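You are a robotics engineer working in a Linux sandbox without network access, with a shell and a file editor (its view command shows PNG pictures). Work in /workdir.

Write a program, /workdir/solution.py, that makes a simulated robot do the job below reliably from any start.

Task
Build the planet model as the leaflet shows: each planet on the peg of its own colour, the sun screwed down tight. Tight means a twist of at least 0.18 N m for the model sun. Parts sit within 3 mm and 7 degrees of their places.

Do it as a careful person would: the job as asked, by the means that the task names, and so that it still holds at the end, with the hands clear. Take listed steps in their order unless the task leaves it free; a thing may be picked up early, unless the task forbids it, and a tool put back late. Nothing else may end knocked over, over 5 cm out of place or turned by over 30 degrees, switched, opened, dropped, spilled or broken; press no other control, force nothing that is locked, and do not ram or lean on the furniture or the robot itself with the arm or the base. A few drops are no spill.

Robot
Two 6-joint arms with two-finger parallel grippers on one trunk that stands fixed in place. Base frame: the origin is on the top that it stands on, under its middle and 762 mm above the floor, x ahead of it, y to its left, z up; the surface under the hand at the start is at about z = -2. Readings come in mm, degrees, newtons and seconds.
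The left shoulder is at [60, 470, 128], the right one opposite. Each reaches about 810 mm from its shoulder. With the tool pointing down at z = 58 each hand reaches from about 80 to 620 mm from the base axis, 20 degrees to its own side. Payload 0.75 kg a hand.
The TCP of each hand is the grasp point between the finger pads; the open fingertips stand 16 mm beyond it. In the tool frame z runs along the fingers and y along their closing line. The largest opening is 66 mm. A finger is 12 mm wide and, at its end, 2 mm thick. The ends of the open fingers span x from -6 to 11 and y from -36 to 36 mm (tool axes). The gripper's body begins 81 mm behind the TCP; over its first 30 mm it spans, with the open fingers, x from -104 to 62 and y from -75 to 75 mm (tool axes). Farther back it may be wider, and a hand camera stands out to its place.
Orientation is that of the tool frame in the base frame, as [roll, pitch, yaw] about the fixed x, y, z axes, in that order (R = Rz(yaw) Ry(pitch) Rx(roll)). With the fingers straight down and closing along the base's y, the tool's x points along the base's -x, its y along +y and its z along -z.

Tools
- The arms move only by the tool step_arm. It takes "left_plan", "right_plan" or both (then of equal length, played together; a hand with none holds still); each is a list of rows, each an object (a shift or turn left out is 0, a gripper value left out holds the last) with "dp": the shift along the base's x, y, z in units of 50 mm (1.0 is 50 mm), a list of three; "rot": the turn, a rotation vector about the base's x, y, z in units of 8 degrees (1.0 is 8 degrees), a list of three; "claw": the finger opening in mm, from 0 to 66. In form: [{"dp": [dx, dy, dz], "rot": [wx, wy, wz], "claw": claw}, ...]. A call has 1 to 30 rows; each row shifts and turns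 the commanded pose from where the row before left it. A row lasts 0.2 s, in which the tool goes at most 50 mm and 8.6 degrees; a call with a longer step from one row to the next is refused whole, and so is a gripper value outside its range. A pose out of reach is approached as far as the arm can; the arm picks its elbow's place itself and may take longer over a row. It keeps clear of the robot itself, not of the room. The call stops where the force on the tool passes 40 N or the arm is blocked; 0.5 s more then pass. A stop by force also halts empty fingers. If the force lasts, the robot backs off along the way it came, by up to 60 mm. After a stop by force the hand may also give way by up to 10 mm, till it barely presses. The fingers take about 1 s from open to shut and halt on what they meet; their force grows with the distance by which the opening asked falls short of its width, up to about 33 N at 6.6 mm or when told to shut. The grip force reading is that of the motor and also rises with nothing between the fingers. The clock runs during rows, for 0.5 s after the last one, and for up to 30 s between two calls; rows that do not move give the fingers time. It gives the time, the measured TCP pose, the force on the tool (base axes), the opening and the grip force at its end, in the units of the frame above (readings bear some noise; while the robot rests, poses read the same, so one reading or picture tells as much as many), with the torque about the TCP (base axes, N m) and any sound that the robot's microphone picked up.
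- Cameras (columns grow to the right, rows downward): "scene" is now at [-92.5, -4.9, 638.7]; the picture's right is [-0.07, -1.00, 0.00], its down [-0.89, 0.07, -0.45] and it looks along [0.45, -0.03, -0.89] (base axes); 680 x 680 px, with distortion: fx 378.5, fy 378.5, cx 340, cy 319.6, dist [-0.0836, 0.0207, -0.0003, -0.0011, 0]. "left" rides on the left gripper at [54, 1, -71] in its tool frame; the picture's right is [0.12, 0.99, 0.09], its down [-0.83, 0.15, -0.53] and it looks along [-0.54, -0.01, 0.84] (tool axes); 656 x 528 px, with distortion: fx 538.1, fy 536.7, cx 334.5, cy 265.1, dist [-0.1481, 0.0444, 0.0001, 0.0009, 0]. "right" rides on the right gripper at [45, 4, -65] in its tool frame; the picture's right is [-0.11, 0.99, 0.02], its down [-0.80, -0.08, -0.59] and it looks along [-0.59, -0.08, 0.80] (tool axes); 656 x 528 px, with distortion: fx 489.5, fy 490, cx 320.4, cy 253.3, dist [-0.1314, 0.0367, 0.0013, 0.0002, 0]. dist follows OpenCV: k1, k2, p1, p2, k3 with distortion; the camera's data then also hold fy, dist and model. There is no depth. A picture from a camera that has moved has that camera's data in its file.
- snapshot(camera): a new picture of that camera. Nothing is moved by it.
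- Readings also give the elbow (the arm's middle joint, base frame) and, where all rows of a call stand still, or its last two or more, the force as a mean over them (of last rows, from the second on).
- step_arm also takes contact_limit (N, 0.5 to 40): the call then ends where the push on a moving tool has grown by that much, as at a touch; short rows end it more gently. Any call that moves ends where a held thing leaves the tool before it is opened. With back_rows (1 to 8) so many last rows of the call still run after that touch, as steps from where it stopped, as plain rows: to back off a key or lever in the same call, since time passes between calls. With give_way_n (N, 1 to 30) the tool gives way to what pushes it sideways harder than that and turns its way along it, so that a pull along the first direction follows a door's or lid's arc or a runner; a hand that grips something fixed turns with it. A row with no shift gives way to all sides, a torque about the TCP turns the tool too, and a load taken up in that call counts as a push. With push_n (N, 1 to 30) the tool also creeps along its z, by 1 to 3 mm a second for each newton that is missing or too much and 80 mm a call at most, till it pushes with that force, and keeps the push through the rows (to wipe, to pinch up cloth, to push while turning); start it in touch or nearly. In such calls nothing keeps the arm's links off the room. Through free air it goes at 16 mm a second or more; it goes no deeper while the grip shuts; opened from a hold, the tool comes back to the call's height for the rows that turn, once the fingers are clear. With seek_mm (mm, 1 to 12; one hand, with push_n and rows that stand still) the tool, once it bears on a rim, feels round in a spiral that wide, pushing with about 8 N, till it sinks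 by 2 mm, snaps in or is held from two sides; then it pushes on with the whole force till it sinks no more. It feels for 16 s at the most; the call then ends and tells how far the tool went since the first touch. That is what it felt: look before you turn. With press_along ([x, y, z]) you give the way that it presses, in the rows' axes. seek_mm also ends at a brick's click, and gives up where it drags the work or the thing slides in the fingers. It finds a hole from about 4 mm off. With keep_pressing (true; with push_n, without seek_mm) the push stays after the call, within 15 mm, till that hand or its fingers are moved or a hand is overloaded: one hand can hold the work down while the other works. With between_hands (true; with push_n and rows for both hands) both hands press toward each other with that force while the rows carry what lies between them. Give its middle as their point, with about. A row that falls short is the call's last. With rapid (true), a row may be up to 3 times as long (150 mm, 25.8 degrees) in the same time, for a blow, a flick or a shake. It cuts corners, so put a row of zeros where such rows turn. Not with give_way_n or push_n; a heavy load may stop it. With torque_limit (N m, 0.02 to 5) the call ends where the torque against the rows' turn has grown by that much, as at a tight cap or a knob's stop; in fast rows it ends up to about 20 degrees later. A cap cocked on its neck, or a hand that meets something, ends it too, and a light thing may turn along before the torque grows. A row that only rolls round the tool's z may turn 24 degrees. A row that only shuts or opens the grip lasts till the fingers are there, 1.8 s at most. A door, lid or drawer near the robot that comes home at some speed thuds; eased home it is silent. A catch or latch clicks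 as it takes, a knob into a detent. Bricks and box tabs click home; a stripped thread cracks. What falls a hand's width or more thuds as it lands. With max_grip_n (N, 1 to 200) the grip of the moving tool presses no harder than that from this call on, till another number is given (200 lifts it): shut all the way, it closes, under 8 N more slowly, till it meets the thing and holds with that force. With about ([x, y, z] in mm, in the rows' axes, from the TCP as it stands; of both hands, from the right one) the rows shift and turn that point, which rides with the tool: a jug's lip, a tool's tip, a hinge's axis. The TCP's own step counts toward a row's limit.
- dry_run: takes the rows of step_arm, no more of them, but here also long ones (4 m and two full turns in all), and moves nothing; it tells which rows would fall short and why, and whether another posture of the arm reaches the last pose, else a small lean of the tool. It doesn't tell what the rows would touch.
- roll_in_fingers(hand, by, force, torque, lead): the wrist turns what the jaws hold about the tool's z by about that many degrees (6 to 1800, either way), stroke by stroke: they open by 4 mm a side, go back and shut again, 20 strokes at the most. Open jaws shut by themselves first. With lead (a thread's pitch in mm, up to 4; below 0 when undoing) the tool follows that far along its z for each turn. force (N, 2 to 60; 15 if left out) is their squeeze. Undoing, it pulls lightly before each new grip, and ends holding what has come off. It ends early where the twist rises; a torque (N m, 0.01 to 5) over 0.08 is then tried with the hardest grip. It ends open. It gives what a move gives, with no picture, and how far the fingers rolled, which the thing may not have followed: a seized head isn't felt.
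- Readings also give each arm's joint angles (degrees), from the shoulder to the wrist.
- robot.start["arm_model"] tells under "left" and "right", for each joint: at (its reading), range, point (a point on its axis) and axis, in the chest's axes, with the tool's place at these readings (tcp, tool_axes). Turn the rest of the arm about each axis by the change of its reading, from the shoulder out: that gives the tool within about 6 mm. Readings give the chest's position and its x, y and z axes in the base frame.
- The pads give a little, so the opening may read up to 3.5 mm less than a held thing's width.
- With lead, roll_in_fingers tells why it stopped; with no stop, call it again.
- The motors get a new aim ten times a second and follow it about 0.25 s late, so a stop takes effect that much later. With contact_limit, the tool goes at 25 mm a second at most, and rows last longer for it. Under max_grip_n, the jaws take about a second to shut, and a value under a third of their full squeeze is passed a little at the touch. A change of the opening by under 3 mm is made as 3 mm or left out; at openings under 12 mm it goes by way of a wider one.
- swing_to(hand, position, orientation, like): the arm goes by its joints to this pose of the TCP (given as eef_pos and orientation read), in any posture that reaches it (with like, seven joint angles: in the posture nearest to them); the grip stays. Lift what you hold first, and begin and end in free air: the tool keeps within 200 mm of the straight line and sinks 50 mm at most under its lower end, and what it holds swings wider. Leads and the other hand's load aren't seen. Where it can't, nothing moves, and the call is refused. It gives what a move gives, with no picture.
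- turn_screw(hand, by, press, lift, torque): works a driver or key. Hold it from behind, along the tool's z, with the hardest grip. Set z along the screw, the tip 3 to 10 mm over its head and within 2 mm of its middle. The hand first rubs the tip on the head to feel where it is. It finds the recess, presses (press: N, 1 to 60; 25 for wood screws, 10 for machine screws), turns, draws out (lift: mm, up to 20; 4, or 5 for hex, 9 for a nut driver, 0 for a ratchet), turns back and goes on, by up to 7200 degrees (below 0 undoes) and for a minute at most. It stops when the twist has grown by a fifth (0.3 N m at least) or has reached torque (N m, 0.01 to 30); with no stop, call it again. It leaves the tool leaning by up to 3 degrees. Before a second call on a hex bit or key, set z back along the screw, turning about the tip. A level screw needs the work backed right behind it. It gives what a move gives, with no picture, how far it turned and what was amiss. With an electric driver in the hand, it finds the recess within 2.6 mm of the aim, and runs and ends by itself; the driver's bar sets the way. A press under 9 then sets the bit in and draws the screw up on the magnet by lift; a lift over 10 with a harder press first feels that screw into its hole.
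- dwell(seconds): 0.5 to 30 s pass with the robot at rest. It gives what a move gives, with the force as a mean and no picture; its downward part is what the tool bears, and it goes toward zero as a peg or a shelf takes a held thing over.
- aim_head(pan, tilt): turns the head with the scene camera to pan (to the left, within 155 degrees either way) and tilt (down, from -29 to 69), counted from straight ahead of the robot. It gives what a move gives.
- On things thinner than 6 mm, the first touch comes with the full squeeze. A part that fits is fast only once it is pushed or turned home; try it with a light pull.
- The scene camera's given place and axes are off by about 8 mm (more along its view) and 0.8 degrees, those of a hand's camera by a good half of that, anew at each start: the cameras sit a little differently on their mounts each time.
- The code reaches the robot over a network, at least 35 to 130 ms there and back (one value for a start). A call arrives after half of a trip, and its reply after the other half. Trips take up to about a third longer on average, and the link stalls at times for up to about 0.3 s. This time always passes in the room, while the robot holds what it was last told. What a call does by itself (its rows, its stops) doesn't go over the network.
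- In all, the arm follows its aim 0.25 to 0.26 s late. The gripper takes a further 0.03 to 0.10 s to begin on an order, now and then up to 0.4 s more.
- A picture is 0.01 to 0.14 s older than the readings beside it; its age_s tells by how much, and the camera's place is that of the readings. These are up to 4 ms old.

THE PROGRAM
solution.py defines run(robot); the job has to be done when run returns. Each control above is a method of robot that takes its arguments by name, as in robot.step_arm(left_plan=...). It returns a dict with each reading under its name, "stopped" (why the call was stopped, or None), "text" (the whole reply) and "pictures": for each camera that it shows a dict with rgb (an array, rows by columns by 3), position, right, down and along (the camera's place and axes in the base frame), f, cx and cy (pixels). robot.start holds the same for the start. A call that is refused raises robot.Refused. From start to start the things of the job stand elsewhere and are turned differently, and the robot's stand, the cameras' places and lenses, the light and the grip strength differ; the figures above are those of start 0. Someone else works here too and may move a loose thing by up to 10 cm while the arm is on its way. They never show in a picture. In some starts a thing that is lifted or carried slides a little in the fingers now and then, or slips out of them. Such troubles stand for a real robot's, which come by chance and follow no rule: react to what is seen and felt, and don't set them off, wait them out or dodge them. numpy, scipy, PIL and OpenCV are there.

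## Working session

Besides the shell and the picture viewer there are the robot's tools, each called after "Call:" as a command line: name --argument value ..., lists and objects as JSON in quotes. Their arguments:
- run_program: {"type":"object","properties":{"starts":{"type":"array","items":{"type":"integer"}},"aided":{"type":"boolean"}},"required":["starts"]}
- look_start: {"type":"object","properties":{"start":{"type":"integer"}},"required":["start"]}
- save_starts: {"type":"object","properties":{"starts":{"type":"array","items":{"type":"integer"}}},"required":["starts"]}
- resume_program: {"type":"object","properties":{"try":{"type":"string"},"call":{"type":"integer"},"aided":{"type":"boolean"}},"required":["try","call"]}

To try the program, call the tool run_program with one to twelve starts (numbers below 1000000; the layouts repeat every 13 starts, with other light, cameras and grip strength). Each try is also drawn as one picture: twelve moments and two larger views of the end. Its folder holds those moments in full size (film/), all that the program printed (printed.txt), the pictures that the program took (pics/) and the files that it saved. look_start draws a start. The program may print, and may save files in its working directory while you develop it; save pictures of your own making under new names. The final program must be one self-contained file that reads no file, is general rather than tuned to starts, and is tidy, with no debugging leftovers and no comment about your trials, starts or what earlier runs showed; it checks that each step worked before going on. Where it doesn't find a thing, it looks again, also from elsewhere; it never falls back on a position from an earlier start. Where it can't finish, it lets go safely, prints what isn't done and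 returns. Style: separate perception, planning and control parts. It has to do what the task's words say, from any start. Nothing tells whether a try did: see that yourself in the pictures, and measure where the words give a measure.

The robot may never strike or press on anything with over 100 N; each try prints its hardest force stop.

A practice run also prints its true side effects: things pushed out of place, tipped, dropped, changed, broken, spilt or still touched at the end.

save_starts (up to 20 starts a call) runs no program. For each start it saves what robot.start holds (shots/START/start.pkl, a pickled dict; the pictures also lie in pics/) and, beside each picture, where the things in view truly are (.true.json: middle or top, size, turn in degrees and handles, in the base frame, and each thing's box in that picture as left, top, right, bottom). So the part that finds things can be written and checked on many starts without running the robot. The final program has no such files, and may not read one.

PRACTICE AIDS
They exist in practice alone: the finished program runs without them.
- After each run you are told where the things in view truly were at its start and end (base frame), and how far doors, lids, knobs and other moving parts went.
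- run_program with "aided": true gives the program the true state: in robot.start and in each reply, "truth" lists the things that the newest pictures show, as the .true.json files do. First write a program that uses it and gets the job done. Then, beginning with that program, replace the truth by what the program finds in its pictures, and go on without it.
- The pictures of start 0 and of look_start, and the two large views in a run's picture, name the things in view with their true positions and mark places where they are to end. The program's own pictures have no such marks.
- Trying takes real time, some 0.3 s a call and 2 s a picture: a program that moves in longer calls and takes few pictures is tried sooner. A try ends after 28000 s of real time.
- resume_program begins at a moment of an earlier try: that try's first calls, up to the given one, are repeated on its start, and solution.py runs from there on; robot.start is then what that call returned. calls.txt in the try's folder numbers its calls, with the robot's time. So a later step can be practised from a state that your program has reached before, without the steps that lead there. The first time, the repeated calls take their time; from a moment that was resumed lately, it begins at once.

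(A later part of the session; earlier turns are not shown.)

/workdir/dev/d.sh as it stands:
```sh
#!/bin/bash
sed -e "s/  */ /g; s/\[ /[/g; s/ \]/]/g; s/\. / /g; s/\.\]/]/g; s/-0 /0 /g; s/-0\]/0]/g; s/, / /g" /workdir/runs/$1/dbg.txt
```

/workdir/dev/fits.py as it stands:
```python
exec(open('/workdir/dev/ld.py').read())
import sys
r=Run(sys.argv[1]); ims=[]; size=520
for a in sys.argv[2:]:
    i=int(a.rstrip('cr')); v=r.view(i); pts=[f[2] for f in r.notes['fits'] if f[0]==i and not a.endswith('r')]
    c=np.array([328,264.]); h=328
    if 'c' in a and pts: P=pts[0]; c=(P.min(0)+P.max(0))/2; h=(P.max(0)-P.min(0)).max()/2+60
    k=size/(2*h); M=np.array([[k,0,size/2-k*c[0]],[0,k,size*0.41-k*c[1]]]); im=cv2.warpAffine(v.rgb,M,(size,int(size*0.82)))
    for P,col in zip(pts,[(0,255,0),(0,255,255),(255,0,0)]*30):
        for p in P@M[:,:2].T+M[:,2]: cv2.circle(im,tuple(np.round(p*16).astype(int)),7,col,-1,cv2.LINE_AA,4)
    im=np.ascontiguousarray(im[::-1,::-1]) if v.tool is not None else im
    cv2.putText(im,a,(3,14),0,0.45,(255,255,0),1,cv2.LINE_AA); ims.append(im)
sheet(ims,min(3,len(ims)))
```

```bash
cd /workdir; dev/d.sh 016_start7 | grep -E "=====| X |lowered|RESULT|END|ROBOT|TROUBLE|found [a-ln-z]|on seat" | grep -v "X up" | cut -c1-210 | head -120
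```

```text
[1] ===== sun t 304.9 real 1 cpu 0
[19] ROBOT step_arm ['the right tool went since the first touch: [2.2 1.1 -6.8]' 'stopped in row 2 (right hand): it sank and bears again or is held from two sides; the commanded pose is now the measured one']
[19] X trouble stopped in row 2 (right hand): it sank and bears again or is held from two sides; the commanded pose is now the measured one
[19] X sun [1.6 -0.38 14.4] -> [-0.5 0.25 5.47] [-0.4 1.0 1.2] 8.9
[26] ROBOT step_arm ['the right tool went since the first touch: [-5.2 6.7 9.6]']
[26] X sun [-0.16 -0.36 16.32] -> [-2.99 -10.01 16.32] [-0.5 -2.7 -1.0] 5.3
[33] ROBOT step_arm ['the right tool went since the first touch: [-4.0 -5.8 -0.6]']
[33] X sun [-0.71 2.22 14.17] -> [6.27 1.46 6.39] [-3.0 1.7 4.4] 17.8
[40] ROBOT step_arm ['the right tool went since the first touch: [0.0 -1.2 -5.4]' 'stopped in row 2 (right hand): it sank and bears again or is held from two sides; the commanded pose is now the measured one']
[40] X trouble stopped in row 2 (right hand): it sank and bears again or is held from two sides; the commanded pose is now the measured one
[40] X sun [0.24 -1.78 17.1] -> [-3.35 -3.05 7.79] [0.0 -0.2 -1.3] 6.0
[51] lowered [-0.31 -0.88 12.43] of 14.98 True
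[57] lowered [-0.35 -0.22 12.57] of 14.98 True
[66] lowered [-3.11 -1.18 12.47] of 14.98 True
[73] lowered [-1.36 -0.65 14.58] of 14.98 True
[84] lowered [-0.5 0.24 5.55] of 14.98 True
[89] fit on seat sun [0.1 0 5.7 -0.5 -0.1 0] 0.96 115
[89] RESULT sun [-0.1 0 5.7] yaw 0.0 tilt [-0.3 -0.4] <sun [236 -22 108] y-5 t0> <base [236 -22 38] y-48 t0>
[91] ===== neptune t 471.0 real 259 cpu 15
[108] ROBOT step_arm ['the right tool went since the first touch: [-1.9 -0.3 -0.7]']
[108] X neptune [1.72 1.38 10.69] -> [2.79 -0.77 -4.45] [3.1 -2.7 7.0] 18.5
[115] ROBOT step_arm ['the right tool went since the first touch: [5.1 4.1 -10.7]' 'stopped in row 2 (right hand): it sank and bears again or is held from two sides; the commanded pose is now the measured one']
[115] X trouble stopped in row 2 (right hand): it sank and bears again or is held from two sides; the commanded pose is now the measured one
[115] X neptune [-1.68 -0.82 12.14] -> [-8.37 -1.16 -4.43] [-1.0 -1.1 6.6] 10.7
[122] ROBOT step_arm ['the right tool went since the first touch: [6.3 -6.6 -21.2]' 'stopped in row 2 (right hand): it sank and bears again or is held from two sides; the commanded pose is now the measured one'
[122] X trouble stopped in row 2 (right hand): it sank and bears again or is held from two sides; the commanded pose is now the measured one
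[122] X neptune [-1.32 1.86 12.42] -> [-1.06 10.3 -14.51] [-0.9 -2.3 6.3] 13.7
[129] ROBOT step_arm ['the right tool went since the first touch: [5.9 2.6 -14.1]' 'stopped in row 2 (right hand): it sank and bears again or is held from two sides; the commanded pose is now the measured one']
[129] X trouble stopped in row 2 (right hand): it sank and bears again or is held from two sides; the commanded pose is now the measured one
[129] X neptune [0.73 -2.24 12.25] -> [-9.5 -3.55 -17.85] [0.8 1.6 1.8] 13.1
[140] lowered [0.45 -1.68 5.41] of 12.48 True
[148] fit on seat neptune [0 0.1 1.9 3.2 -0.3 0] 0.13 129
[148] TROUBLE the neptune is not seen on its seat
[154] fit on seat neptune [-1.5 1.1 -0.4 0.1 1.2 0] 0.85 117
[154] ===== mercury t 614.3 real 538 cpu 27
[171] ROBOT step_arm ['the right tool went since the first touch: [-3.1 -0.6 -5.1]']
[171] X mercury [-1.58 -0.13 11.2] -> [-4.45 -0.23 -6.87] [1.6 -2.0 5.8] 18.1
[178] ROBOT step_arm ['the right tool went since the first touch: [5.6 -3.5 -10.9]' 'stopped in row 2 (right hand): it sank and bears again or is held from two sides; the commanded pose is now the measured one'
[178] X trouble stopped in row 2 (right hand): it sank and bears again or is held from two sides; the commanded pose is now the measured one
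[178] X mercury [1.86 0.46 11.88] -> [7.71 -2.39 -4.78] [-0.8 -2.1 2.6] 19.1
[185] ROBOT step_arm ['the right tool went since the first touch: [-0.4 -0.3 -11.1]' 'stopped in row 2 (right hand): it sank and bears again or is held from two sides; the commanded pose is now the measured one
[185] X trouble stopped in row 2 (right hand): it sank and bears again or is held from two sides; the commanded pose is now the measured one
[185] X mercury [-1.11 -1.54 11.64] -> [-1.18 -0.68 -3.77] [0.2 -1.5 1.8] 9.0
[192] ROBOT step_arm ['the right tool went since the first touch: [0.2 -2.1 -9.4]' 'stopped in row 2 (right hand): it sank and bears again or is held from two sides; the commanded pose is now the measured one']
[192] X trouble stopped in row 2 (right hand): it sank and bears again or is held from two sides; the commanded pose is now the measured one
[192] X mercury [-4.24 2.12 11.94] -> [-3.53 0.16 2.24] [0.4 -0.8 0.6] 16.2
[200] TROUBLE the right hand has met something
[213] ROBOT step_arm ['the right tool went since the first touch: [-0.7 2.4 -10.9]' 'stopped in row 2 (right hand): it sank and bears again or is held from two sides; the commanded pose is now the measured one'
[213] X trouble stopped in row 2 (right hand): it sank and bears again or is held from two sides; the commanded pose is now the measured one
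[213] X mercury [-1.95 -0.21 11.22] -> [-1.65 2.92 -3.7] [0.2 -0.1 0.9] 12.9
[220] ROBOT step_arm ['the right tool went since the first touch: [-3.3 -0.6 -7.3]' 'stopped in row 2 (right hand): it sank and bears again or is held from two sides; the commanded pose is now the measured one'
[220] X trouble stopped in row 2 (right hand): it sank and bears again or is held from two sides; the commanded pose is now the measured one
[220] X mercury [1.2 1.01 11.57] -> [-2.19 1.06 2.63] [0.8 -1.4 0.0] 7.7
[227] ROBOT step_arm ['the right tool went since the first touch: [-1.3 1.7 -8.7]' 'stopped in row 2 (right hand): it sank and bears again or is held from two sides; the commanded pose is now the measured one']
[227] X trouble stopped in row 2 (right hand): it sank and bears again or is held from two sides; the commanded pose is now the measured one
[227] X mercury [-0.05 -1.56 12.04] -> [-1.59 0.65 1.02] [-0.4 0.8 1.4] 3.9
[234] ROBOT step_arm ['the right tool went since the first touch: [-0.6 0.8 -11.2]' 'stopped in row 2 (right hand): it sank and bears again or is held from two sides; the commanded pose is now the measured one'
[234] X trouble stopped in row 2 (right hand): it sank and bears again or is held from two sides; the commanded pose is now the measured one
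[234] X mercury [-0.72 1.34 11.51] -> [-1.53 2.21 0.1] [-0.1 -0.9 -0.2] 3.8
[247] lowered [-1.39 1.68 0.8] of 12.48 True
[252] fit on seat mercury [-0.8 0.1 1 -0.1 3.6 0] 0.58 139
[252] RESULT mercury [-0.8 0.1 1] yaw -0.0 tilt [3.6 0.3] <mercury [193 -23 82] y5 t0> <base [233 -25 38] y-49 t0>
[252] ===== jupiter t 857.5 real 1035 cpu 52
[263] ROBOT step_arm ['stopped in row 11 (right hand): the held thing left the tool; the commanded pose is now the measured one']
[263] TROUBLE stopped in row 11 (right hand): the held thing left the tool; the commanded pose is now the measured one
[270] fit on seat jupiter [-0.1 0 15 0.2 1.8 0] 0.07 117
[272] fit on seat jupiter [0.3 0.1 -0.2 -2.8 0.6 0] 0.2 107
[284] found jupiter [149.4 -174.6 13.5] yaw -176.8 tilt [52.7 5] <jupiter [148 -179 14] y48 t64>
[301] ROBOT step_arm ['the right tool went since the first touch: [3.1 1.7 -1.5]']
[301] X jupiter [-0.32 1.13 12.77] -> [-1.07 -3.82 -5.66] [-2.7 5.6 3.3] 18.3
[308] ROBOT step_arm ['the right tool went since the first touch: [1.1 -1.5 -10.8]' 'stopped in row 2 (right hand): it sank and bears again or is held from two sides; the commanded pose is now the measured one'
[308] X trouble stopped in row 2 (right hand): it sank and bears again or is held from two sides; the commanded pose is now the measured one
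[308] X jupiter [1.24 -1.73 10.75] -> [-0.94 -3.12 -6.68] [0.9 -0.7 3.2] 10.6
[315] ROBOT step_arm ['the right tool went since the first touch: [0.8 0.9 -9.1]' 'stopped in row 2 (right hand): it sank and bears again or is held from two sides; the commanded pose is now the measured one']
[315] X trouble stopped in row 2 (right hand): it sank and bears again or is held from two sides; the commanded pose is now the measured one
[315] X jupiter [-0.59 -1.27 10.94] -> [-0.56 -4.18 -5.08] [-0.8 -2.0 2.8] 3.4
[322] ROBOT step_arm ['the right tool went since the first touch: [1.0 0.1 -9.8]' 'stopped in row 2 (right hand): it sank and bears again or is held from two sides; the commanded pose is now the measured one']
[322] X trouble stopped in row 2 (right hand): it sank and bears again or is held from two sides; the commanded pose is now the measured one
[322] X jupiter [0.75 0.3 11.64] -> [-0.42 -2.52 -7.47] [-0.8 -0.9 2.1] 4.4
[337] lowered [-1.08 -1.1 -4.62] of 12.48 False
[349] lowered [-0.69 -2.59 -4.56] of 12.48 False
[360] lowered [-1.41 -2.54 0.61] of 12.48 True
[365] fit on seat jupiter [0 0.1 10.2 0.3 -0.9 0] 0.11 131
[365] TROUBLE the jupiter is not seen on its seat
[371] fit on seat jupiter [-0.1 0 13.6 -0.1 -0.3 0] 0.09 116
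[373] fit on seat jupiter [0.3 0.1 -0.9 0 0 0] 0.15 100
[379] found jupiter [183.4 -196.6 18.5] yaw -149.1 tilt [44.2 27.2] <jupiter [182 -202 14] y125 t65>
[396] ROBOT step_arm ['the right tool went since the first touch: [4.1 3.4 -2.5]']
[396] X jupiter [-0.09 1.91 11.34] -> [-1.19 -4.46 -6.95] [-2.1 -5.0 5.8] 18.5
[403] ROBOT step_arm ['the right tool went since the first touch: [-1.2 -2.0 -11.9]' 'stopped in row 2 (right hand): it sank and bears again or is held from two sides; the commanded pose is now the measured one
[403] X trouble stopped in row 2 (right hand): it sank and bears again or is held from two sides; the commanded pose is now the measured one
[403] X jupiter [-0.24 -0.81 10.33] -> [-0.44 0.08 -7.01] [-0.8 -1.4 4.7] 12.0
[410] ROBOT step_arm ['the right tool went since the first touch: [4.7 3.1 -2.2]']
[410] X jupiter [-1.3 -0.61 11.41] -> [-1.29 -6.81 -6.54] [-3.9 2.0 6.2] 18.3
[417] ROBOT step_arm ['the right tool went since the first touch: [-1.0 -2.7 -10.4]' 'stopped in row 2 (right hand): it sank and bears again or is held from two sides; the commanded pose is now the measured one
[417] X trouble stopped in row 2 (right hand): it sank and bears again or is held from two sides; the commanded pose is now the measured one
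[417] X jupiter [1.43 0.35 11.21] -> [-0.5 0.99 -6.95] [0.5 1.4 2.5] 9.6
[430] lowered [-0.6 -0.94 -4.38] of 12.48 False
[441] lowered [-0.61 -1.03 -3.83] of 12.48 False
[453] lowered [-2.12 -2.7 0.56] of 12.48 True
[458] fit on seat jupiter [0.5 -0.1 14.3 0.5 0.3 0] 0.05 132
[458] TROUBLE the jupiter is not seen on its seat
[464] fit on seat jupiter [0 0.1 12.9 1.1 -0.8 0] 0.08 114
[466] fit on seat jupiter [-0.1 0 -1.4 0 0 0] 0.15 100
[482] found jupiter [151.4 -281.4 18.2] yaw -147.1 tilt [42.4 29.7] <jupiter [149 -286 14] y139 t64>
[499] ROBOT step_arm ['the right tool went since the first touch: [0.0 0.5 -3.6]']
[499] X jupiter [-1.95 1.36 11.11] -> [-1.34 0.65 -8.96] [-1.1 -8.4 7.5] 18.4
[506] ROBOT step_arm ['the right tool went since the first touch: [-3.1 -2.8 -11.0]' 'stopped in row 2 (right hand): it sank and bears again or is held from two sides; the commanded pose is now the measured one
[506] X trouble stopped in row 2 (right hand): it sank and bears again or is held from two sides; the commanded pose is now the measured one
[506] X jupiter [0.63 -1.68 11.05] -> [-0.17 1.46 -6.47] [1.2 0.8 2.2] 9.1
[513] ROBOT step_arm ['the right tool went since the first touch: [-1.8 -4.7 -3.2]']
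[513] X jupiter [-1.02 -1.76 11.24] -> [-3.16 1.26 -6.69] [0.8 7.3 5.9] 18.4
[520] ROBOT step_arm ['the right tool went since the first touch: [0.1 0.3 -4.9]' 'stopped in row 2 (right hand): it sank and bears again or is held from two sides; the commanded pose is now the measured one']
[520] X trouble stopped in row 2 (right hand): it sank and bears again or is held from two sides; the commanded pose is now the measured one
[520] X jupiter [0.93 0.22 11.69] -> [-0.82 -1.99 -9.38] [-0.8 -1.0 4.5] 12.7
[536] lowered [-1.13 -1.09 -4.37] of 12.48 False
[547] lowered [-1.4 -1.2 -4.34] of 12.48 False
[558] lowered [-1.72 -0.72 -3.62] of 12.48 False
[567] lowered [-0.47 -2.74 1.03] of 12.48 True
[572] fit on seat jupiter [0.2 0.3 -0.9 0 0 0] 0.33 100
```

```bash
cd /workdir; dev/d.sh 015_start7 | sed -n '/===== mars/,/===== ring/p' | grep -E "=====|deliver|bring|lower|held|carrier|fit model" | awk '/=====/{p=0;print} /deliver/{p=1} p' | cut -c1-100 | sed -e 's/fit //; s/ press / p/' | paste -sd'|' | sed -e 's/|\[[0-9]*\] =====/\n=====/g; s/True|/True\n/g; s/|\[[0-9]*\] bring/ b/g; s/|\[[0-9]*\] lower / l /g'
```

```text
[248] ===== mars t 741.9 real 850 cpu 38|[258] deliver 0.0 0.0 h60p5|[260] held mars [-0.2 -0.2 0.4 -0.3 -0.5 0.1] 0.84 101 1|[260] model [0.4 -0.6 0.3 0 -0.1 0] 0.68 720|[260] carrier [0 0.1 0.1 0.2 0.1 0] 0.85 129|[262] held mars [0 0 0 0.1 0 0] 0.87 101 1|[262] model [0 0 -0.4 -0.2 0.1 0.1] 0.65 684|[262] carrier [0.1 0.1 0.1 0.2 0 0] 0.8 127 b [-0.85 0.13 -0.15] b [1.23 -0.03 0.22] b [-0.38 0.79 1.64] b [-0.39 0.8 1.73] l 2.9 p4.9 14.87|[267] lowered [0.51 0.27 10.16] of 12.48 True
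[270] held mars [0 0 0 -0.1 0.1 0] 0.88 101 1|[270] model [0 -1.5 0.1 0.2 -0.1 0.1] 0.62 760|[270] carrier [0.1 0.2 0.1 0.2 0.2 0] 0.76 136 b [-0.76 -0.75 0.35] b [-0.33 0.27 0.47] l 1.6 p3.6 13.86|[273] lowered [0.44 0.29 10.09] of 12.48 True
[276] held mars [0 -0.1 0.2 -0.3 0.1 0] 0.87 99 1|[276] model [0.1 0 0.2 0 -0.1 0] 0.68 704|[276] carrier [0 0.2 0.1 0.2 0.2 0] 0.81 130 b [0.05 -0.24 0.15] b [0.38 0.67 0.5] b [0.38 0.67 0.5] b [0.38 0.67 0.5] l -1.8 p0.0 1.54 l -4.5 p0.0 1.55 l 1.5 p3.5 12.01|[283] lowered [0.74 -0.22 1.51] of 12.48 True
[288] model [-0.2 0 -0.3 -0.2 0.1 0] 0.64 823
===== jupiter t 802.0 real 932 cpu 45|[298] deliver 0.0 0.0 h59p12|[300] held jupiter [0 0 0 -0.2 0.1 0] 0.82 105 1|[300] model [0.1 -0.3 0.8 -0.2 0 -0.1] 0.67 475|[300] carrier [0.1 0.2 0 0.3 0 0] 0.81 145|[302] held jupiter [0 0 0.1 0.1 0.1 -0.1] 0.78 104 2|[302] model [0 0 0 0 -0.1 0] 0.7 483|[302] carrier [0.1 0.1 0 0.2 0 0] 0.78 140 b [0.32 0.79 1.57] b [0.1 0.29 -0.03] l 0.3 p2.3 8.2|[305] lowered [0.37 -1.22 9.3] of 12.48 True
[308] held jupiter [0 0 0.1 -1.4 0.7 0.4] 0.81 106 1|[308] model [-0.2 -0.2 -0.1 0 0 -0.1] 0.68 470|[308] carrier [0 0.1 0 0.2 -0.1 0] 0.81 135 b [-0.22 0.93 1.19] b [-0.16 1.23 0.53] b [0.23 1.17 0.91] b [0.23 1.17 0.91] l 1.4 p3.3 6.95|[313] lowered [0.66 -0.76 9.43] of 12.48 True
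[316] held jupiter [0 0.1 0 -1 0.4 0.3] 0.81 108 2|[316] model [0.3 -0.2 -0.1 -0.1 -0.1 -0.1] 0.64 462|[316] carrier [0 0.1 0 0.3 0 0] 0.76 147 b [0.07 0.37 0.38] b [-0.07 -0.23 -0.17] l -1.2 p0.0 1.28 l -3.7 p0.0 1.01 l 0.2 p0.6 5.13 l 0.1 p2.5 6.29|[322] lowered [-0.05 0.04 0.12] of 12.48 True
[327] model [-0.5 0.9 -0.7 0.1 0.2 -0.1] 0.61 629
===== saturn t 857.9 real 1015 cpu 52|[337] deliver 2.3 0.0 h72p11|[339] held saturn [-0.1 -0.2 0.5 -0.2 0.2 -0.1] 0.64 152 2|[339] model [0.2 -0.6 -1.6 -0.4 -0.2 -0.3] 0.65 330|[339] carrier [0.1 0.1 0.1 0.2 0.3 0.1] 0.82 111|[341] held saturn [0.2 0.8 -0.4 -1.6 0.3 0.1] 0.65 156 2|[341] model [0.1 -0.1 -0.1 0 0.1 -0.1] 0.67 300|[341] carrier [0.1 0.1 0.1 0.2 0.3 0] 0.81 102 b [-1.05 1.82 -0.52] b [0.88 1.6 -2.55] b [0.61 1.01 2.62] b [0.43 -0.05 0.64] l 1.7 p3.6 3.75|[346] lowered [0.53 -0.2 10.08] of 12.48 True
[349] held saturn [-0.2 -0.9 0.4 1.1 0 -0.2] 0.68 153 2|[349] model [-0.2 0.2 0.2 0 0.2 -0.3] 0.61 330|[349] carrier [0.2 0.2 0.2 0.2 0.1 0.1] 0.78 115 b [0.07 0.27 -0.93] b [-0.18 0.97 -0.15] b [-0.18 0.98 0.12] b [-0.17 0.99 0.22] l 0.2 p0.0 0.54 l -2.0 p0.0 0.48 l -3.8 p0.0 0.3 l 1.1 p2.0 9.75|[357] lowered [-0.25 0.09 1.05] of 12.48 True
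[362] model [-0.2 -0.5 0.2 0.3 -0.1 0] 0.58 377
===== uranus t 910.6 real 1084 cpu 58|[372] deliver 1.5 0.0 h13p6|[374] held uranus [0.1 0.1 -0.1 -0.3 0.3 -0.1] 0.91 104 1|[374] model [-0.7 1 -0.1 0 0 -0.5] 0.73 377|[374] carrier [0.1 0 -0.1 0 0.1 0] 0.89 105|[376] held uranus [0 0 0.1 0.1 -0.2 0.1] 0.89 102 1|[376] model [0.8 -0.4 -0.3 0 0.1 0.1] 0.78 186|[376] carrier [0 0 0 0 0 0] 0.84 106 b [-0.39 0.64 1.13] b [-0.4 -0.05 0.46] l 1.7 p3.7 8.85|[379] lowered [-1.12 -0.25 10.2] of 12.48 True
[382] held uranus [0 0 0 -0.1 0.3 -0.1] 0.84 103 1|[382] model [0.3 -0.3 0.1 0 0 0] 0.83 144|[382] carrier [0 0 0 0 0 0] 0.82 94 b [1.32 0.64 2.92] b [-0.37 1.29 0.41] b [-0.4 -1.04 -4.85] b [0.48 -0.35 2.34] l 1.7 p2.7 1.19 l 0.1 p2.9 1.68 l -1.8 p3.1 1.93 l -3.1 p3.8 1.72 l -4.5 p4.4 1.69|[391] lowered [-0.12 -0.13 2.13] of 12.48 True
[393] lower 1.3 p5.5 3.21|[398] model [-0.9 0.8 0.3 -0.5 -0.5 -0.3] 0.72 254
===== neptune t 965.8 real 1180 cpu 64|[408] deliver 0.0 0.0 h73p6|[410] held neptune [0.2 -0.1 0.1 0.3 0.6 -0.2] 0.85 101 1|[410] model [0.4 -0.3 -1.1 0.1 0.4 0.8] 0.57 710|[410] carrier [0.2 0.1 -0.1 0.3 -0.3 0] 0.77 132|[412] held neptune [-0.1 -0.1 0.2 -0.1 -0.2 0.1] 0.8 101 1|[412] model [-0.3 -0.4 0.3 -0.2 0.2 0.3] 0.56 625|[412] carrier [0.3 0.3 -0.1 0.3 -0.3 -0.1] 0.86 118 b [-0.41 0.74 0.73] b [0.37 0.25 0.24] l 1.6 p3.6 9.42|[415] lowered [-1.3 -0.83 10.33] of 12.48 True
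[418] held neptune [0.1 -0.1 0.5 -2.9 1.7 -0.2] 0.78 104 2|[418] model [0.1 -0.2 -0.4 -0.2 0.1 0.4] 0.53 615|[418] carrier [0.3 0.3 -0.1 0.2 -0.3 -0.1] 0.85 114 b [0.21 0.49 1.38] b [0.23 0.34 0.71] l 1.8 p3.8 10.12|[421] lowered [-0.85 -0.63 10.08] of 12.48 True
[424] held neptune [0.1 0.1 0.1 -2 0.6 0.1] 0.85 106 1|[424] model [0.2 0.4 -0.2 0.2 0 0.2] 0.53 676|[424] carrier [0.2 0.2 -0.1 0.3 -0.4 -0.1] 0.83 121 b [-0.06 -0.41 -0.63] b [-0.1 -0.25 -0.44] l -2.4 p0.0 0.99 l -5.2 p0.0 1.44 l 2.2 p3.9 13.69|[429] lowered [0.85 0.8 2.17] of 12.48 True
[431] lower 1.9 p6.1 16.67 l 1.7 p8.2 17.98|[438] model [0.5 0 0.7 0.3 -0.7 -0.1] 0.59 972
===== ring t 1026.3 real 1293 cpu 71
```

```bash
cd /workdir; python dev/fits.py 015_start7 16 261 302 341 376 412
```

```text
Traceback (most recent call last):
  File "/workdir/dev/fits.py", line 5, in <module>
    i=int(a.rstrip('cr')); v=r.view(i); pts=[f[2] for f in r.notes['fits'] if f[0]==i and not a.endswith('r')]
                             ~~~~~~^^^
  File "<string>", line 12, in view
  File "<string>", line 10, in pic
IndexError: list index out of range
```

```bash
cd /workdir; python dev/fits.py 015_start7 16 262 302 341 376 412
```

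```text
(no output)
```

View /tmp/a.png

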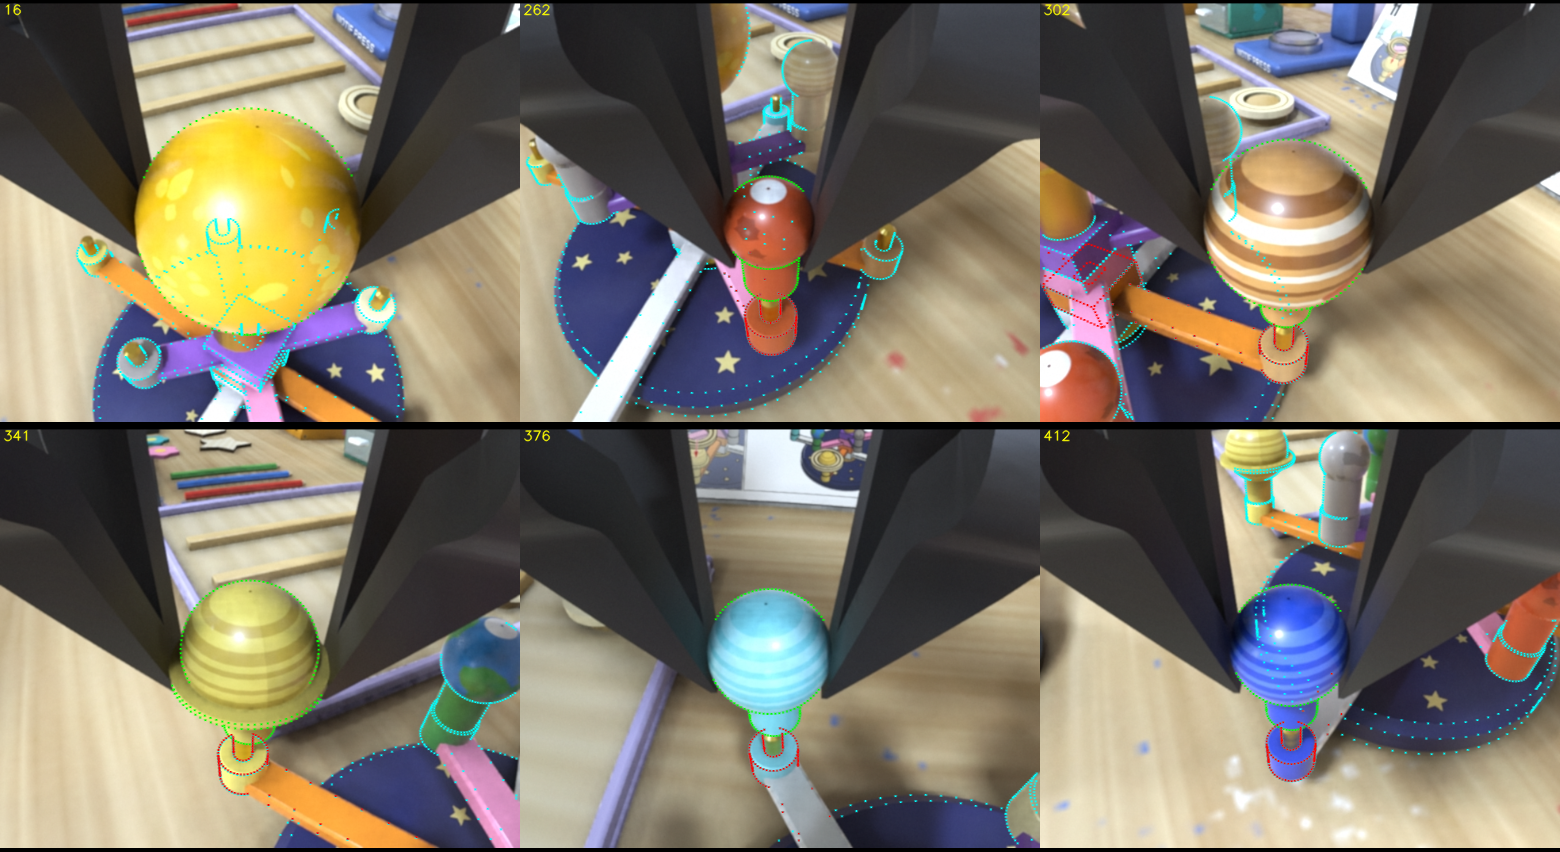

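```bash
cd /workdir; cat dev/play.py dev/play2.py dev/cmd.py
```

```text
exec(open('/workdir/dev/ld.py').read())
import sys,re
def P(r,s): return pose(r[s+'_eef_pos'],Rotation.from_euler('xyz',r[s+'_orientation'],degrees=True).as_matrix())
def readq(ch,r,s):
    h=Hand.__new__(Hand); h.side=s; h.chain=ch; h._read(r); return h.q
def collect(run):
    L=pickle.load(open(f'/workdir/runs/{run}/log.pkl','rb')); st=L['start']
    ch={s:Chain(st['arm_model'][s],st['chest position']) for s in ('left','right')}
    q={s:readq(ch[s],st,s) for s in ch}; out=[]
    for i,e in enumerate(L['log'],1):
        if e['call']!='step_arm': continue
        r=e['reply']; s='left' if 'left_plan' in e['args'] else 'right'; rows=e['args'][s+'_plan']
        qn=readq(ch[s],r,s)
        tw=np.array([np.r_[np.array(x.get('dp',[0,0,0]))*50,np.radians(8)*np.array(x.get('rot',[0,0,0]))] for x in rows])
        out.append(dict(run=run,i=i,side=s,ch=ch[s],q0=q[s],q1=qn,tw=tw,f=np.array(r[s+'_force']),stop=bool(r['stopped']),claw=any('claw' in x for x in rows),t=r['t'],raw=np.radians(np.delete(r[s+'_joint angles'],2))))
        q[s]=qn
    return out
if __name__=='__main__':
    D=sum((collect(r) for r in sys.argv[1:]),[])
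    pickle.dump([{k:v for k,v in d.items() if k!='ch'} | dict(sh=d['ch'].shoulder,sense=d['ch'].sense,lim=d['ch'].limits) for d in D],open('/tmp/play.pkl','wb'))
    print(len(D))
exec(open('/workdir/dev/ld.py').read())
D=pickle.load(open('/tmp/play.pkl','rb'))
def chain(d):
    c=Chain.__new__(Chain); c.shoulder=d['sh']; c.sense=d['sense']; c.limits=d['lim']*1.2; return c
H=Hand.__new__(Hand)
# joint-space command increments, computed from an estimated command posture
S={}; rec=[]
for d in D:
    ch=H.chain=chain(d); key=(d['run'],d['side']); s=S.get(key,np.zeros(6)); q=d['q0']
    c=q+s-H._droop(q); T=ch.forward(c); qq=q.copy(); a0=q+s; A=[]; ok=True
    for tw in d['tw']:
        T=nudged(T,tw); c=ch.backward(T,0)
        if c is None: ok=False; break
        a=c+H._droop(c); f=H._friction(qq); qq=np.clip(qq,a-f,a+f); A.append(a)
    if not ok or d['stop']:
        S[key]=np.clip(H._droop(d['q1']),-H._friction(d['q1']),H._friction(d['q1'])); d['A']=None; continue
    dq=d['q1']-q; sn=a-qq; trans=not np.any(d['tw'][:,3:])
    if trans:
        sn=np.clip(a-d['q1'],-f,f); sn=np.where(np.abs(dq)>np.radians(.15),np.sign(dq)*f,sn)
    d.update(A=np.array(A)-a0,s0=s,trans=trans,pred=qq-q,g=ch.gravity(q),J=ch.jacobian(q,carry(ch.forward(q),[5,0,18]))[:3],fr=f)
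    S[key]=sn
pickle.dump(D,open('/tmp/play2.pkl','wb'))
N=[d for p,d in zip(D,D[1:]) if d['A'] is not None and d['trans'] and not d['claw'] and d['f'][2]<3 and p['f'][2]<3 and len(d['tw'])<7]
print(len(N))
for name,fn in (('naive',lambda d:d['A'][-1]),('play',lambda d:d['pred'])):
    E=np.array([d['J']@(d['q1']-d['q0']-fn(d)) for d in N]); print(name,'lat',np.percentile(np.linalg.norm(E[:,:2],axis=1),[50,80,95]),'z',np.percentile(abs(E[:,2]),[50,80,95]))
# per joint: moved against lead+command, binned
for j in range(5):
    x=np.array([np.degrees((d['s0'][j]+d['A'][-1][j]))*np.sign(d['A'][-1][j]) for d in N]); y=np.array([np.degrees(d['q1'][j]-d['q0'][j])*np.sign(d['A'][-1][j]) for d in N])
    s0=np.array([d['s0'][j]/d['fr'][j]*np.sign(d['A'][-1][j]) for d in N]); c=np.array([abs(np.degrees(d['A'][-1][j])) for d in N])
    for lab,m in (('rev',s0<-0.8),('same',s0>0.8)):
        row=[]
        for lo,hi in ((0,.1),(.1,.2),(.2,.35),(.35,.5),(.5,.8),(.8,1.2),(1.2,1.8),(1.8,5)):
            k=m&(c>=lo)&(c<hi)
            row.append(f'{c[k].mean():.2f}:{(c-y)[k].mean():.2f}±{(c-y)[k].std():.2f}({k.sum()})' if k.sum()>2 else '-')
        print('J',j+1,lab,*row)
import sys,pickle,numpy as np
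sys.path.insert(0,'/workdir/dev')
import glob
exec(''.join(open(f).read() for f in sorted(glob.glob('/workdir/dev/src/a_*.py'))))
np.set_printoptions(precision=2,suppress=True,linewidth=200)
def P(r,s): return pose(r[s+'_eef_pos'],Rotation.from_euler('xyz',r[s+'_orientation'],degrees=True).as_matrix())
def trace(run):
    L=pickle.load(open(f'/workdir/runs/{run}/log.pkl','rb')); st=L['start']
    ch={s:Chain(st['arm_model'][s],st['chest position']) for s in ('left','right')}
    cmd={s:P(st,s) for s in ch}; last={s:P(st,s) for s in ch}; out=[]; tl=0
    for i,e in enumerate(L['log'],1):
        r=e['reply']
        if e['call']!='step_arm':
            if e['call']=='snapshot' and e['args']['camera']!='scene':
                out.append(dict(i=i,snap=True,side=e['args']['camera'],pos=np.array(r['pictures'][e['args']['camera']]['position']),keys=list(r)))
            continue
        s='left' if 'left_plan' in e['args'] else 'right'; c0=cmd[s]; rows=e['args'][s+'_plan']
        for row in rows:
            cmd[s]=nudged(cmd[s],np.r_[np.array(row.get('dp',[0,0,0]))*50,np.radians(8)*np.array(row.get('rot',[0,0,0]))])
        m=P(r,s); qc=ch[s].backward(cmd[s],0); q=ch[s].backward(m,0); qc0=ch[s].backward(c0,0); q0=ch[s].backward(last[s],0)
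        out.append(dict(i=i,snap=False,side=s,t=r['t'],dt=r['t']-tl,n=len(rows),rot=any('rot' in x for x in rows),dc=(cmd[s]-c0)[:3,3],dm=(m-last[s])[:3,3],off=(cmd[s]-m)[:3,3],qc=qc,q=q,qc0=qc0,q0=q0,f=np.array(r[s+'_force']),tq=np.array(r[s+'_ft_torque']),pos=m[:3,3],g=ch[s].gravity(q) if q is not None else None,stopped=r['stopped'],rows=rows,w=r[s+'_gripper_width']))
        last[s]=m; tl=r['t']
        if r['stopped']: cmd[s]=m
    return out
if __name__=='__main__':
    a,b=int(sys.argv[2]),int(sys.argv[3])
    for o in trace(sys.argv[1]):
        if a<=o['i']<=b:
            if o['snap']: print(o['i'],'snap'); continue
            ok=all(o[k] is not None for k in ('qc','q','qc0','q0'))
            print(o['i'],f"dt{o['dt']:.1f} n{o['n']}{'R' if o['rot'] else ''}",'dc',np.round(o['dc'],1),'dm',np.round(o['dm'],1),'off',np.round(o['off'],1),*(('dqc',np.degrees(o['qc']-o['qc0'])[[0,1,2,4]],'lead',np.degrees(o['qc']-o['q'])[[0,1,2,4]]) if ok else ()),'f',o['f'])
```

```bash
cd /workdir; python dev/cmd.py 015_start7 299 322 | sed -e 's/  */ /g; s/\[ /[/g; s/ \]/]/g'; python dev/cmd.py 015_start7 340 357 | sed -e 's/  */ /g; s/\[ /[/g; s/ \]/]/g'; python dev/cmd.py 015_start7 381 391 | sed -e 's/  */ /g; s/\[ /[/g; s/ \]/]/g'; python dev/play.py 015_start7 016_start7; python dev/play2.py
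```

```text
299 dt4.4 n13R dc [-56.9 289.9 30.8] dm [-52.9 288.7 33.6] off [-0.4 2.1 -1.9] dqc [38.89 24.29 -38.36 14.82] lead [-0.3 -0.06 0.56 -1.39] f [-1.1 -2.9 -1.1]
300 snap
301 dt2.3 n4R dc [-0.1 -4.4 -12.1] dm [0. -1.8 -6.9] off [-0.5 -0.5 -7.1] dqc [-0.45 0.27 2.03 -2.13] lead [-0.51 0.24 1.1 -1.65] f [-0.4 0.9 0.5]
302 snap
303 dt2.5 n5 dc [-0.3 0.5 -4.5] dm [-0.1 -0.1 -5.4] off [-0.7 0. -6.2] dqc [0.07 0.39 0.36 -0.74] lead [-0.42 0.2 1. -1.62] f [1.1 -0.3 2.3]
304 dt1.4 n4 dc [-0.1 0.7 -1.5] dm [0.2 0.5 -0.9] off [-1. 0.2 -6.8] dqc [0.06 0.21 -0.01 -0.2] lead [-0.38 0.25 1.06 -1.73] f [-0.2 0.5 0.9]
305 dt1.5 n5 dc [1.2 -0.7 -5.5] dm [0.6 1.2 -3.2] off [-0.4 -1.7 -9.1] dqc [-0.19 0.42 0.51 -0.94] lead [-0.56 0.41 1.22 -1.67] f [-1.1 -1. 8.5]
306 dt1.6 n5 dc [-0.8 -1.2 6.7] dm [-0.4 -0.9 -0.6] off [-0.8 -2. -1.8] dqc [0.01 -0.76 -0.24 1.] lead [-0.54 -0.43 1.06 -1.06] f [0.5 1.9 0.]
307 dt1.7 n6R dc [-1.6 1.9 4.6] dm [-0.5 -0.5 9.1] off [-1.9 0.4 -6.3] dqc [0.55 0.06 -1.11 1.56] lead [-0.37 0.15 1.05 -1.6] f [0.6 0.4 1.3]
308 snap
309 dt2.2 n4 dc [-0.2 1.5 -3.2] dm [0.3 0.4 -4.1] off [-2.4 1.5 -5.4] dqc [0.11 0.44 -0.02 -0.41] lead [-0.25 0.17 0.85 -1.51] f [-0.3 0. 0.7]
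310 dt1.4 n4 dc [-0.2 0.8 -1.6] dm [0. -0.2 -1.9] off [-2.6 2.4 -5.] dqc [0.07 0.22 -0.01 -0.21] lead [-0.17 0.17 0.81 -1.66] f [-0.1 -0.3 0.5]
311 dt1.4 n4 dc [-0.4 0.8 1.2] dm [-0.3 0.1 -0.4] off [-2.6 3.1 -3.4] dqc [0.09 -0. -0.25 0.26] lead [-0.07 0.09 0.6 -1.47] f [-1.9 -1.7 0.1]
312 dt1.3 n4 dc [-0.2 0.4 0.2] dm [0. 0. 0.] off [-2.8 3.5 -3.2] dqc [0.05 0.04 -0.1 0.06] lead [-0.02 0.13 0.5 -1.41] f [-1.6 -1.5 0.1]
313 dt1.5 n5 dc [-0.5 -0.9 -7.3] dm [0.2 2. -2.1] off [-3.4 0.7 -8.4] dqc [-0. 0.39 0.93 -1.31] lead [-0.12 0.26 1.33 -1.98] f [0.4 0. 6.6]
314 dt1.6 n5 dc [-0.3 -0.9 7.9] dm [-0.6 -1.4 -0.3] off [-3.1 1.2 -0.2] dqc [-0.02 -0.76 -0.48 1.24] lead [-0.13 -0.47 0.81 -1.12] f [1.3 1.8 0.2]
315 dt1.7 n6R dc [1.2 -0.8 4.4] dm [-0.7 1.6 10.8] off [-1.2 -1.2 -6.6] dqc [-0.37 -1.4 1.52 -2.16] lead [-0.41 0.06 1.28 -1.64] f [-0.5 0.8 1.1]
316 snap
317 dt2.6 n5 dc [0.7 -2.9 -4.3] dm [0.4 -3.4 -5.3] off [-0.9 -0.6 -5.6] dqc [-0.27 -0.06 0.98 -0.94] lead [-0.43 0.05 1.1 -1.56] f [0.8 1.1 0.9]
318 dt1.4 n4 dc [-0.1 0.4 -2.8] dm [0.1 0.6 -2.] off [-1.1 -0.9 -6.4] dqc [0.04 0.27 0.2 -0.46] lead [-0.42 0.12 1.16 -1.59] f [-0.3 0.8 0.8]
319 dt1.5 n5 dc [-0.8 0.5 -5.5] dm [-0.1 -0.2 -4.6] off [-1.9 -0.2 -7.3] dqc [0.13 0.45 0.48 -0.92] lead [-0.28 0.3 1.06 -1.57] f [1.1 0.4 1.4]
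320 dt1.4 n4 dc [-0. -0. -2.] dm [-0.1 0.1 -2.5] off [-1.8 -0.3 -6.8] dqc [0. 0.16 0.17 -0.34] lead [-0.3 0.16 1.21 -1.78] f [-0.1 0.1 1.3]
321 dt1.5 n5 dc [-0. -0. -6.] dm [0.4 0.5 -5.4] off [-2.2 -0.8 -7.4] dqc [0. 0.5 0.51 -1.01] lead [-0.25 0.28 1.12 -1.51] f [-0.4 0. 5.]
322 dt1.4 n4 dc [0.5 0.3 -1.9] dm [0.1 0.1 0.] off [-1.8 -0.6 -9.3] dqc [-0.04 0.24 0.03 -0.28] lead [-0.28 0.5 1.19 -1.8] f [-1.9 -2.5 7.1]
340 dt2.4 n4R dc [3.8 -5. -16.2] dm [3.1 -4.6 -15.6] off [-0.1 -0.7 -4.9] dqc [-0.34 0.37 2.47 -2.23] lead [-0.43 -0.2 1.33 -1.6] f [-0.4 0.4 1.3]
341 snap
342 dt2.2 n4 dc [-3.6 0.9 0.8] dm [-0.4 0. -0.2] off [-3.3 0.2 -4.] dqc [0.43 -0. -0.15 0.17] lead [-0.05 -0.19 1.13 -1.39] f [0.6 0.5 0.4]
343 dt1.3 n4 dc [-1.2 1.1 -1.2] dm [-1.9 0.3 -0.5] off [-2.6 1. -4.6] dqc [0.16 0.23 -0.16 -0.06] lead [-0.07 -0.03 1.01 -1.53] f [-0.4 -0.5 0.4]
344 dt1.6 n5 dc [3.6 2.1 -1.1] dm [0.3 0.8 -5.2] off [0.7 2.3 -0.6] dqc [-0.36 0.64 -0.88 0.23] lead [-0.44 -0.19 0.54 -1.42] f [-1.2 -4.3 0.]
345 dt1.3 n4 dc [0.5 1. 2.6] dm [0.2 1.1 2.] off [1. 2.2 0.] dqc [-0.03 0.1 -0.67 0.58] lead [-0.47 -0.22 0.48 -1.32] f [-0.3 -3.5 -1.2]
346 dt1.6 n5 dc [0. 1.6 -5.2] dm [0.2 0.4 -1.8] off [0.9 3.4 -3.4] dqc [0.03 0.6 -0.01 -0.59] lead [-0.42 0.12 0.57 -1.85] f [-3.2 -7.3 3.2]
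347 dt1.9 n7 dc [-2.4 0.8 15.] dm [0.5 1.3 8.] off [-2. 2.8 3.6] dqc [0.28 -0.69 -1.75 2.45] lead [-0.11 -0.76 0.76 -1.56] f [-0.8 -2.7 -1.]
348 dt1.6 n5R dc [1.3 -5.9 -4.4] dm [-0.8 -2.1 3.6] off [0.1 -1. -4.4] dqc [-0.46 -2.41 5.29 -5.08] lead [-0.42 -0.56 1.92 -2.27] f [-1.2 0.8 1.2]
349 snap
350 dt2.4 n5 dc [0.6 -0.5 -6.8] dm [0.2 -0.9 -5.9] off [0.5 -0.7 -5.3] dqc [-0.08 0.3 0.85 -1.15] lead [-0.46 -0.26 1.57 -2.02] f [0.4 -0.4 1.3]
351 dt1.4 n4 dc [0.1 0. -4.] dm [0.2 -0.7 -3.3] off [0.3 0.1 -6.] dqc [-0.01 0.24 0.38 -0.62] lead [-0.42 -0.06 1.38 -2.03] f [-0.8 0.3 1.5]
352 dt1.3 n4 dc [-2.6 0.8 1.6] dm [0. 0. -0.3] off [-2.3 0.9 -4.1] dqc [0.32 -0.04 -0.25 0.3] lead [-0.1 -0.13 1.1 -1.68] f [-0.9 -0.2 0.]
353 dt1.4 n4 dc [-0.4 -0.1 0.6] dm [0. 0. -0.1] off [-2.7 0.8 -3.4] dqc [0.04 -0.06 -0.01 0.07] lead [-0.07 -0.2 1.09 -1.6] f [-0.7 -0.7 0.3]
354 dt1.3 n4 dc [0.1 0.4 -3.4] dm [0. 0.1 -3.3] off [-2.6 1.1 -3.5] dqc [-0. 0.28 0.18 -0.47] lead [-0.07 -0.31 1.35 -2.04] f [0.2 -1.1 0.5]
355 dt1.4 n4 dc [0.2 0.8 -1.3] dm [-0.2 -0.2 -2.1] off [-2.2 2.1 -2.7] dqc [-0.01 0.24 -0.16 -0.09] lead [-0.09 -0.27 1.15 -2.08] f [-1.3 -1.8 0.3]
356 dt1.3 n4 dc [0.2 0.7 -1.2] dm [0.3 0. -1.8] off [-2.3 2.9 -2.1] dqc [-0.01 0.22 -0.15 -0.08] lead [-0.06 -0.23 0.97 -2.04] f [-1.1 -2.6 -0.7]
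357 dt1.8 n6 dc [-0.6 -2.7 -8.4] dm [-0.3 0.7 -4.] off [-2.5 -0.5 -6.5] dqc [-0. -0.01 1.72 -1.7] lead [-0.08 -0.22 1.77 -2.25] f [-0.9 -0.7 10.3]
381 dt1.8 n6R dc [1.8 0.8 2.7] dm [-0.3 1.7 4.6] off [0.2 -0.6 -0.7] dqc [-0.33 -0.02 -0.47 0.1] lead [-0.31 -1.58 3.15 -3.04] f [-0.1 1.2 1.6]
382 snap
383 dt2.0 n4 dc [1.1 -1.5 1.3] dm [0. -1.8 -3.] off [1.3 -0.4 3.6] dqc [-0.17 -0.31 0.32 -0.02] lead [-0.4 -1.92 2.98 -2.97] f [0.9 2.8 0.2]
384 dt1.3 n4 dc [1.1 0.4 -0.9] dm [1.7 -0.7 0.] off [0.8 0.7 2.7] dqc [-0.09 0.27 -0.32 0.04] lead [-0.32 -1.61 2.57 -2.8] f [-0.7 0.6 -0.1]
385 dt1.6 n5 dc [-2.2 4.6 3.2] dm [0. 2.2 5.3] off [-1.4 3.1 0.6] dqc [0.4 0.87 -2.22 1.38] lead [-0.02 -1.07 1.97 -2.58] f [-2.1 -5.2 -0.4]
386 dt1.5 n5 dc [0.6 -3.6 -7.] dm [-0.9 -0.6 -7.2] off [0.1 0.2 0.8] dqc [-0.21 -0.66 2.56 -1.91] lead [-0.26 -1.69 3.08 -3.14] f [1.2 2.4 7.1]
387 dt1.5 n5 dc [0.5 -0.3 -4.] dm [0.3 0.1 -1.8] off [0.3 -0.2 -1.4] dqc [-0.06 0.12 0.54 -0.66] lead [-0.3 -1.68 3.5 -3.56] f [0.1 0.7 1.3]
388 dt1.4 n4 dc [0.3 -0.2 -2.3] dm [-0.1 -0.1 -1.6] off [0.7 -0.3 -2.2] dqc [-0.03 0.07 0.32 -0.39] lead [-0.34 -1.48 3.25 -3.38] f [0.3 0.2 0.9]
389 dt1.4 n4 dc [0. -0. -2.1] dm [0. -0.2 -1.9] off [0.7 -0.1 -2.3] dqc [-0. 0.08 0.25 -0.33] lead [-0.33 -1.41 3.15 -3.36] f [-0.4 -1.3 1.5]
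390 dt1.3 n4 dc [0.2 -0.1 -2.] dm [0. 0. -1.3] off [0.9 -0.2 -3.] dqc [-0.02 0.08 0.24 -0.32] lead [-0.33 -1.28 3.06 -3.3] f [-0.8 -0.8 1.7]
391 dt1.4 n4 dc [0. -0. -2.] dm [0.2 -0.1 -1.4] off [0.8 -0.2 -3.6] dqc [-0.01 0.08 0.23 -0.31] lead [-0.31 -1.25 3.11 -3.38] f [-1.6 -1. 0.3]
987
374
naive lat [0.68 1.4  2.79] z [0.55 1.22 3.33]
play lat [0.48 0.84 1.31] z [0.39 0.82 1.52]
J 1 rev 0.02:0.02±0.05(38) 0.13:0.14±0.04(7) 0.31:0.26±0.06(18) 0.42:0.32±0.10(18) 0.63:0.31±0.10(5) - - -
J 1 same 0.03:0.00±0.05(155) 0.14:0.03±0.08(29) 0.25:0.02±0.10(12) - - - - -
J 2 rev 0.03:0.07±0.09(19) 0.16:0.15±0.03(8) 0.26:0.28±0.04(8) 0.43:0.43±0.05(4) 0.56:0.57±0.06(3) - - -
J 2 same 0.04:0.01±0.06(44) 0.16:0.01±0.09(70) 0.26:0.01±0.10(77) 0.42:0.00±0.10(55) 0.61:0.05±0.14(44) 0.94:0.15±0.25(5) - -
J 3 rev 0.03:0.11±0.11(22) 0.16:0.17±0.03(9) 0.30:0.30±0.03(7) - 0.58:0.57±0.07(3) 1.13:0.92±0.15(3) - 2.60:0.70±0.38(5)
J 3 same 0.03:-0.01±0.13(36) 0.16:0.01±0.11(70) 0.27:0.01±0.12(47) 0.41:0.00±0.12(61) 0.60:0.01±0.12(50) 0.99:-0.04±0.13(20) 1.35:-0.03±0.17(5) -
J 4 rev 0.02:0.01±0.03(54) 0.15:0.12±0.05(3) - - - - - -
J 4 same 0.03:0.01±0.04(123) 0.14:0.01±0.07(33) 0.28:0.06±0.14(11) 0.41:-0.01±0.09(19) 0.60:0.03±0.10(7) 0.92:0.00±0.13(5) - -
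J 5 rev 0.04:0.04±0.04(5) 0.16:0.14±0.10(7) 0.27:0.25±0.07(11) 0.44:0.35±0.09(9) 0.56:0.37±0.13(5) 0.89:0.31±0.10(3) 1.47:0.33±0.24(11) -
J 5 same 0.05:0.02±0.05(7) 0.16:-0.00±0.09(8) 0.31:-0.00±0.13(67) 0.41:-0.00±0.09(53) 0.64:0.01±0.10(74) 0.98:-0.02±0.13(69) 1.34:0.01±0.12(13) -
```

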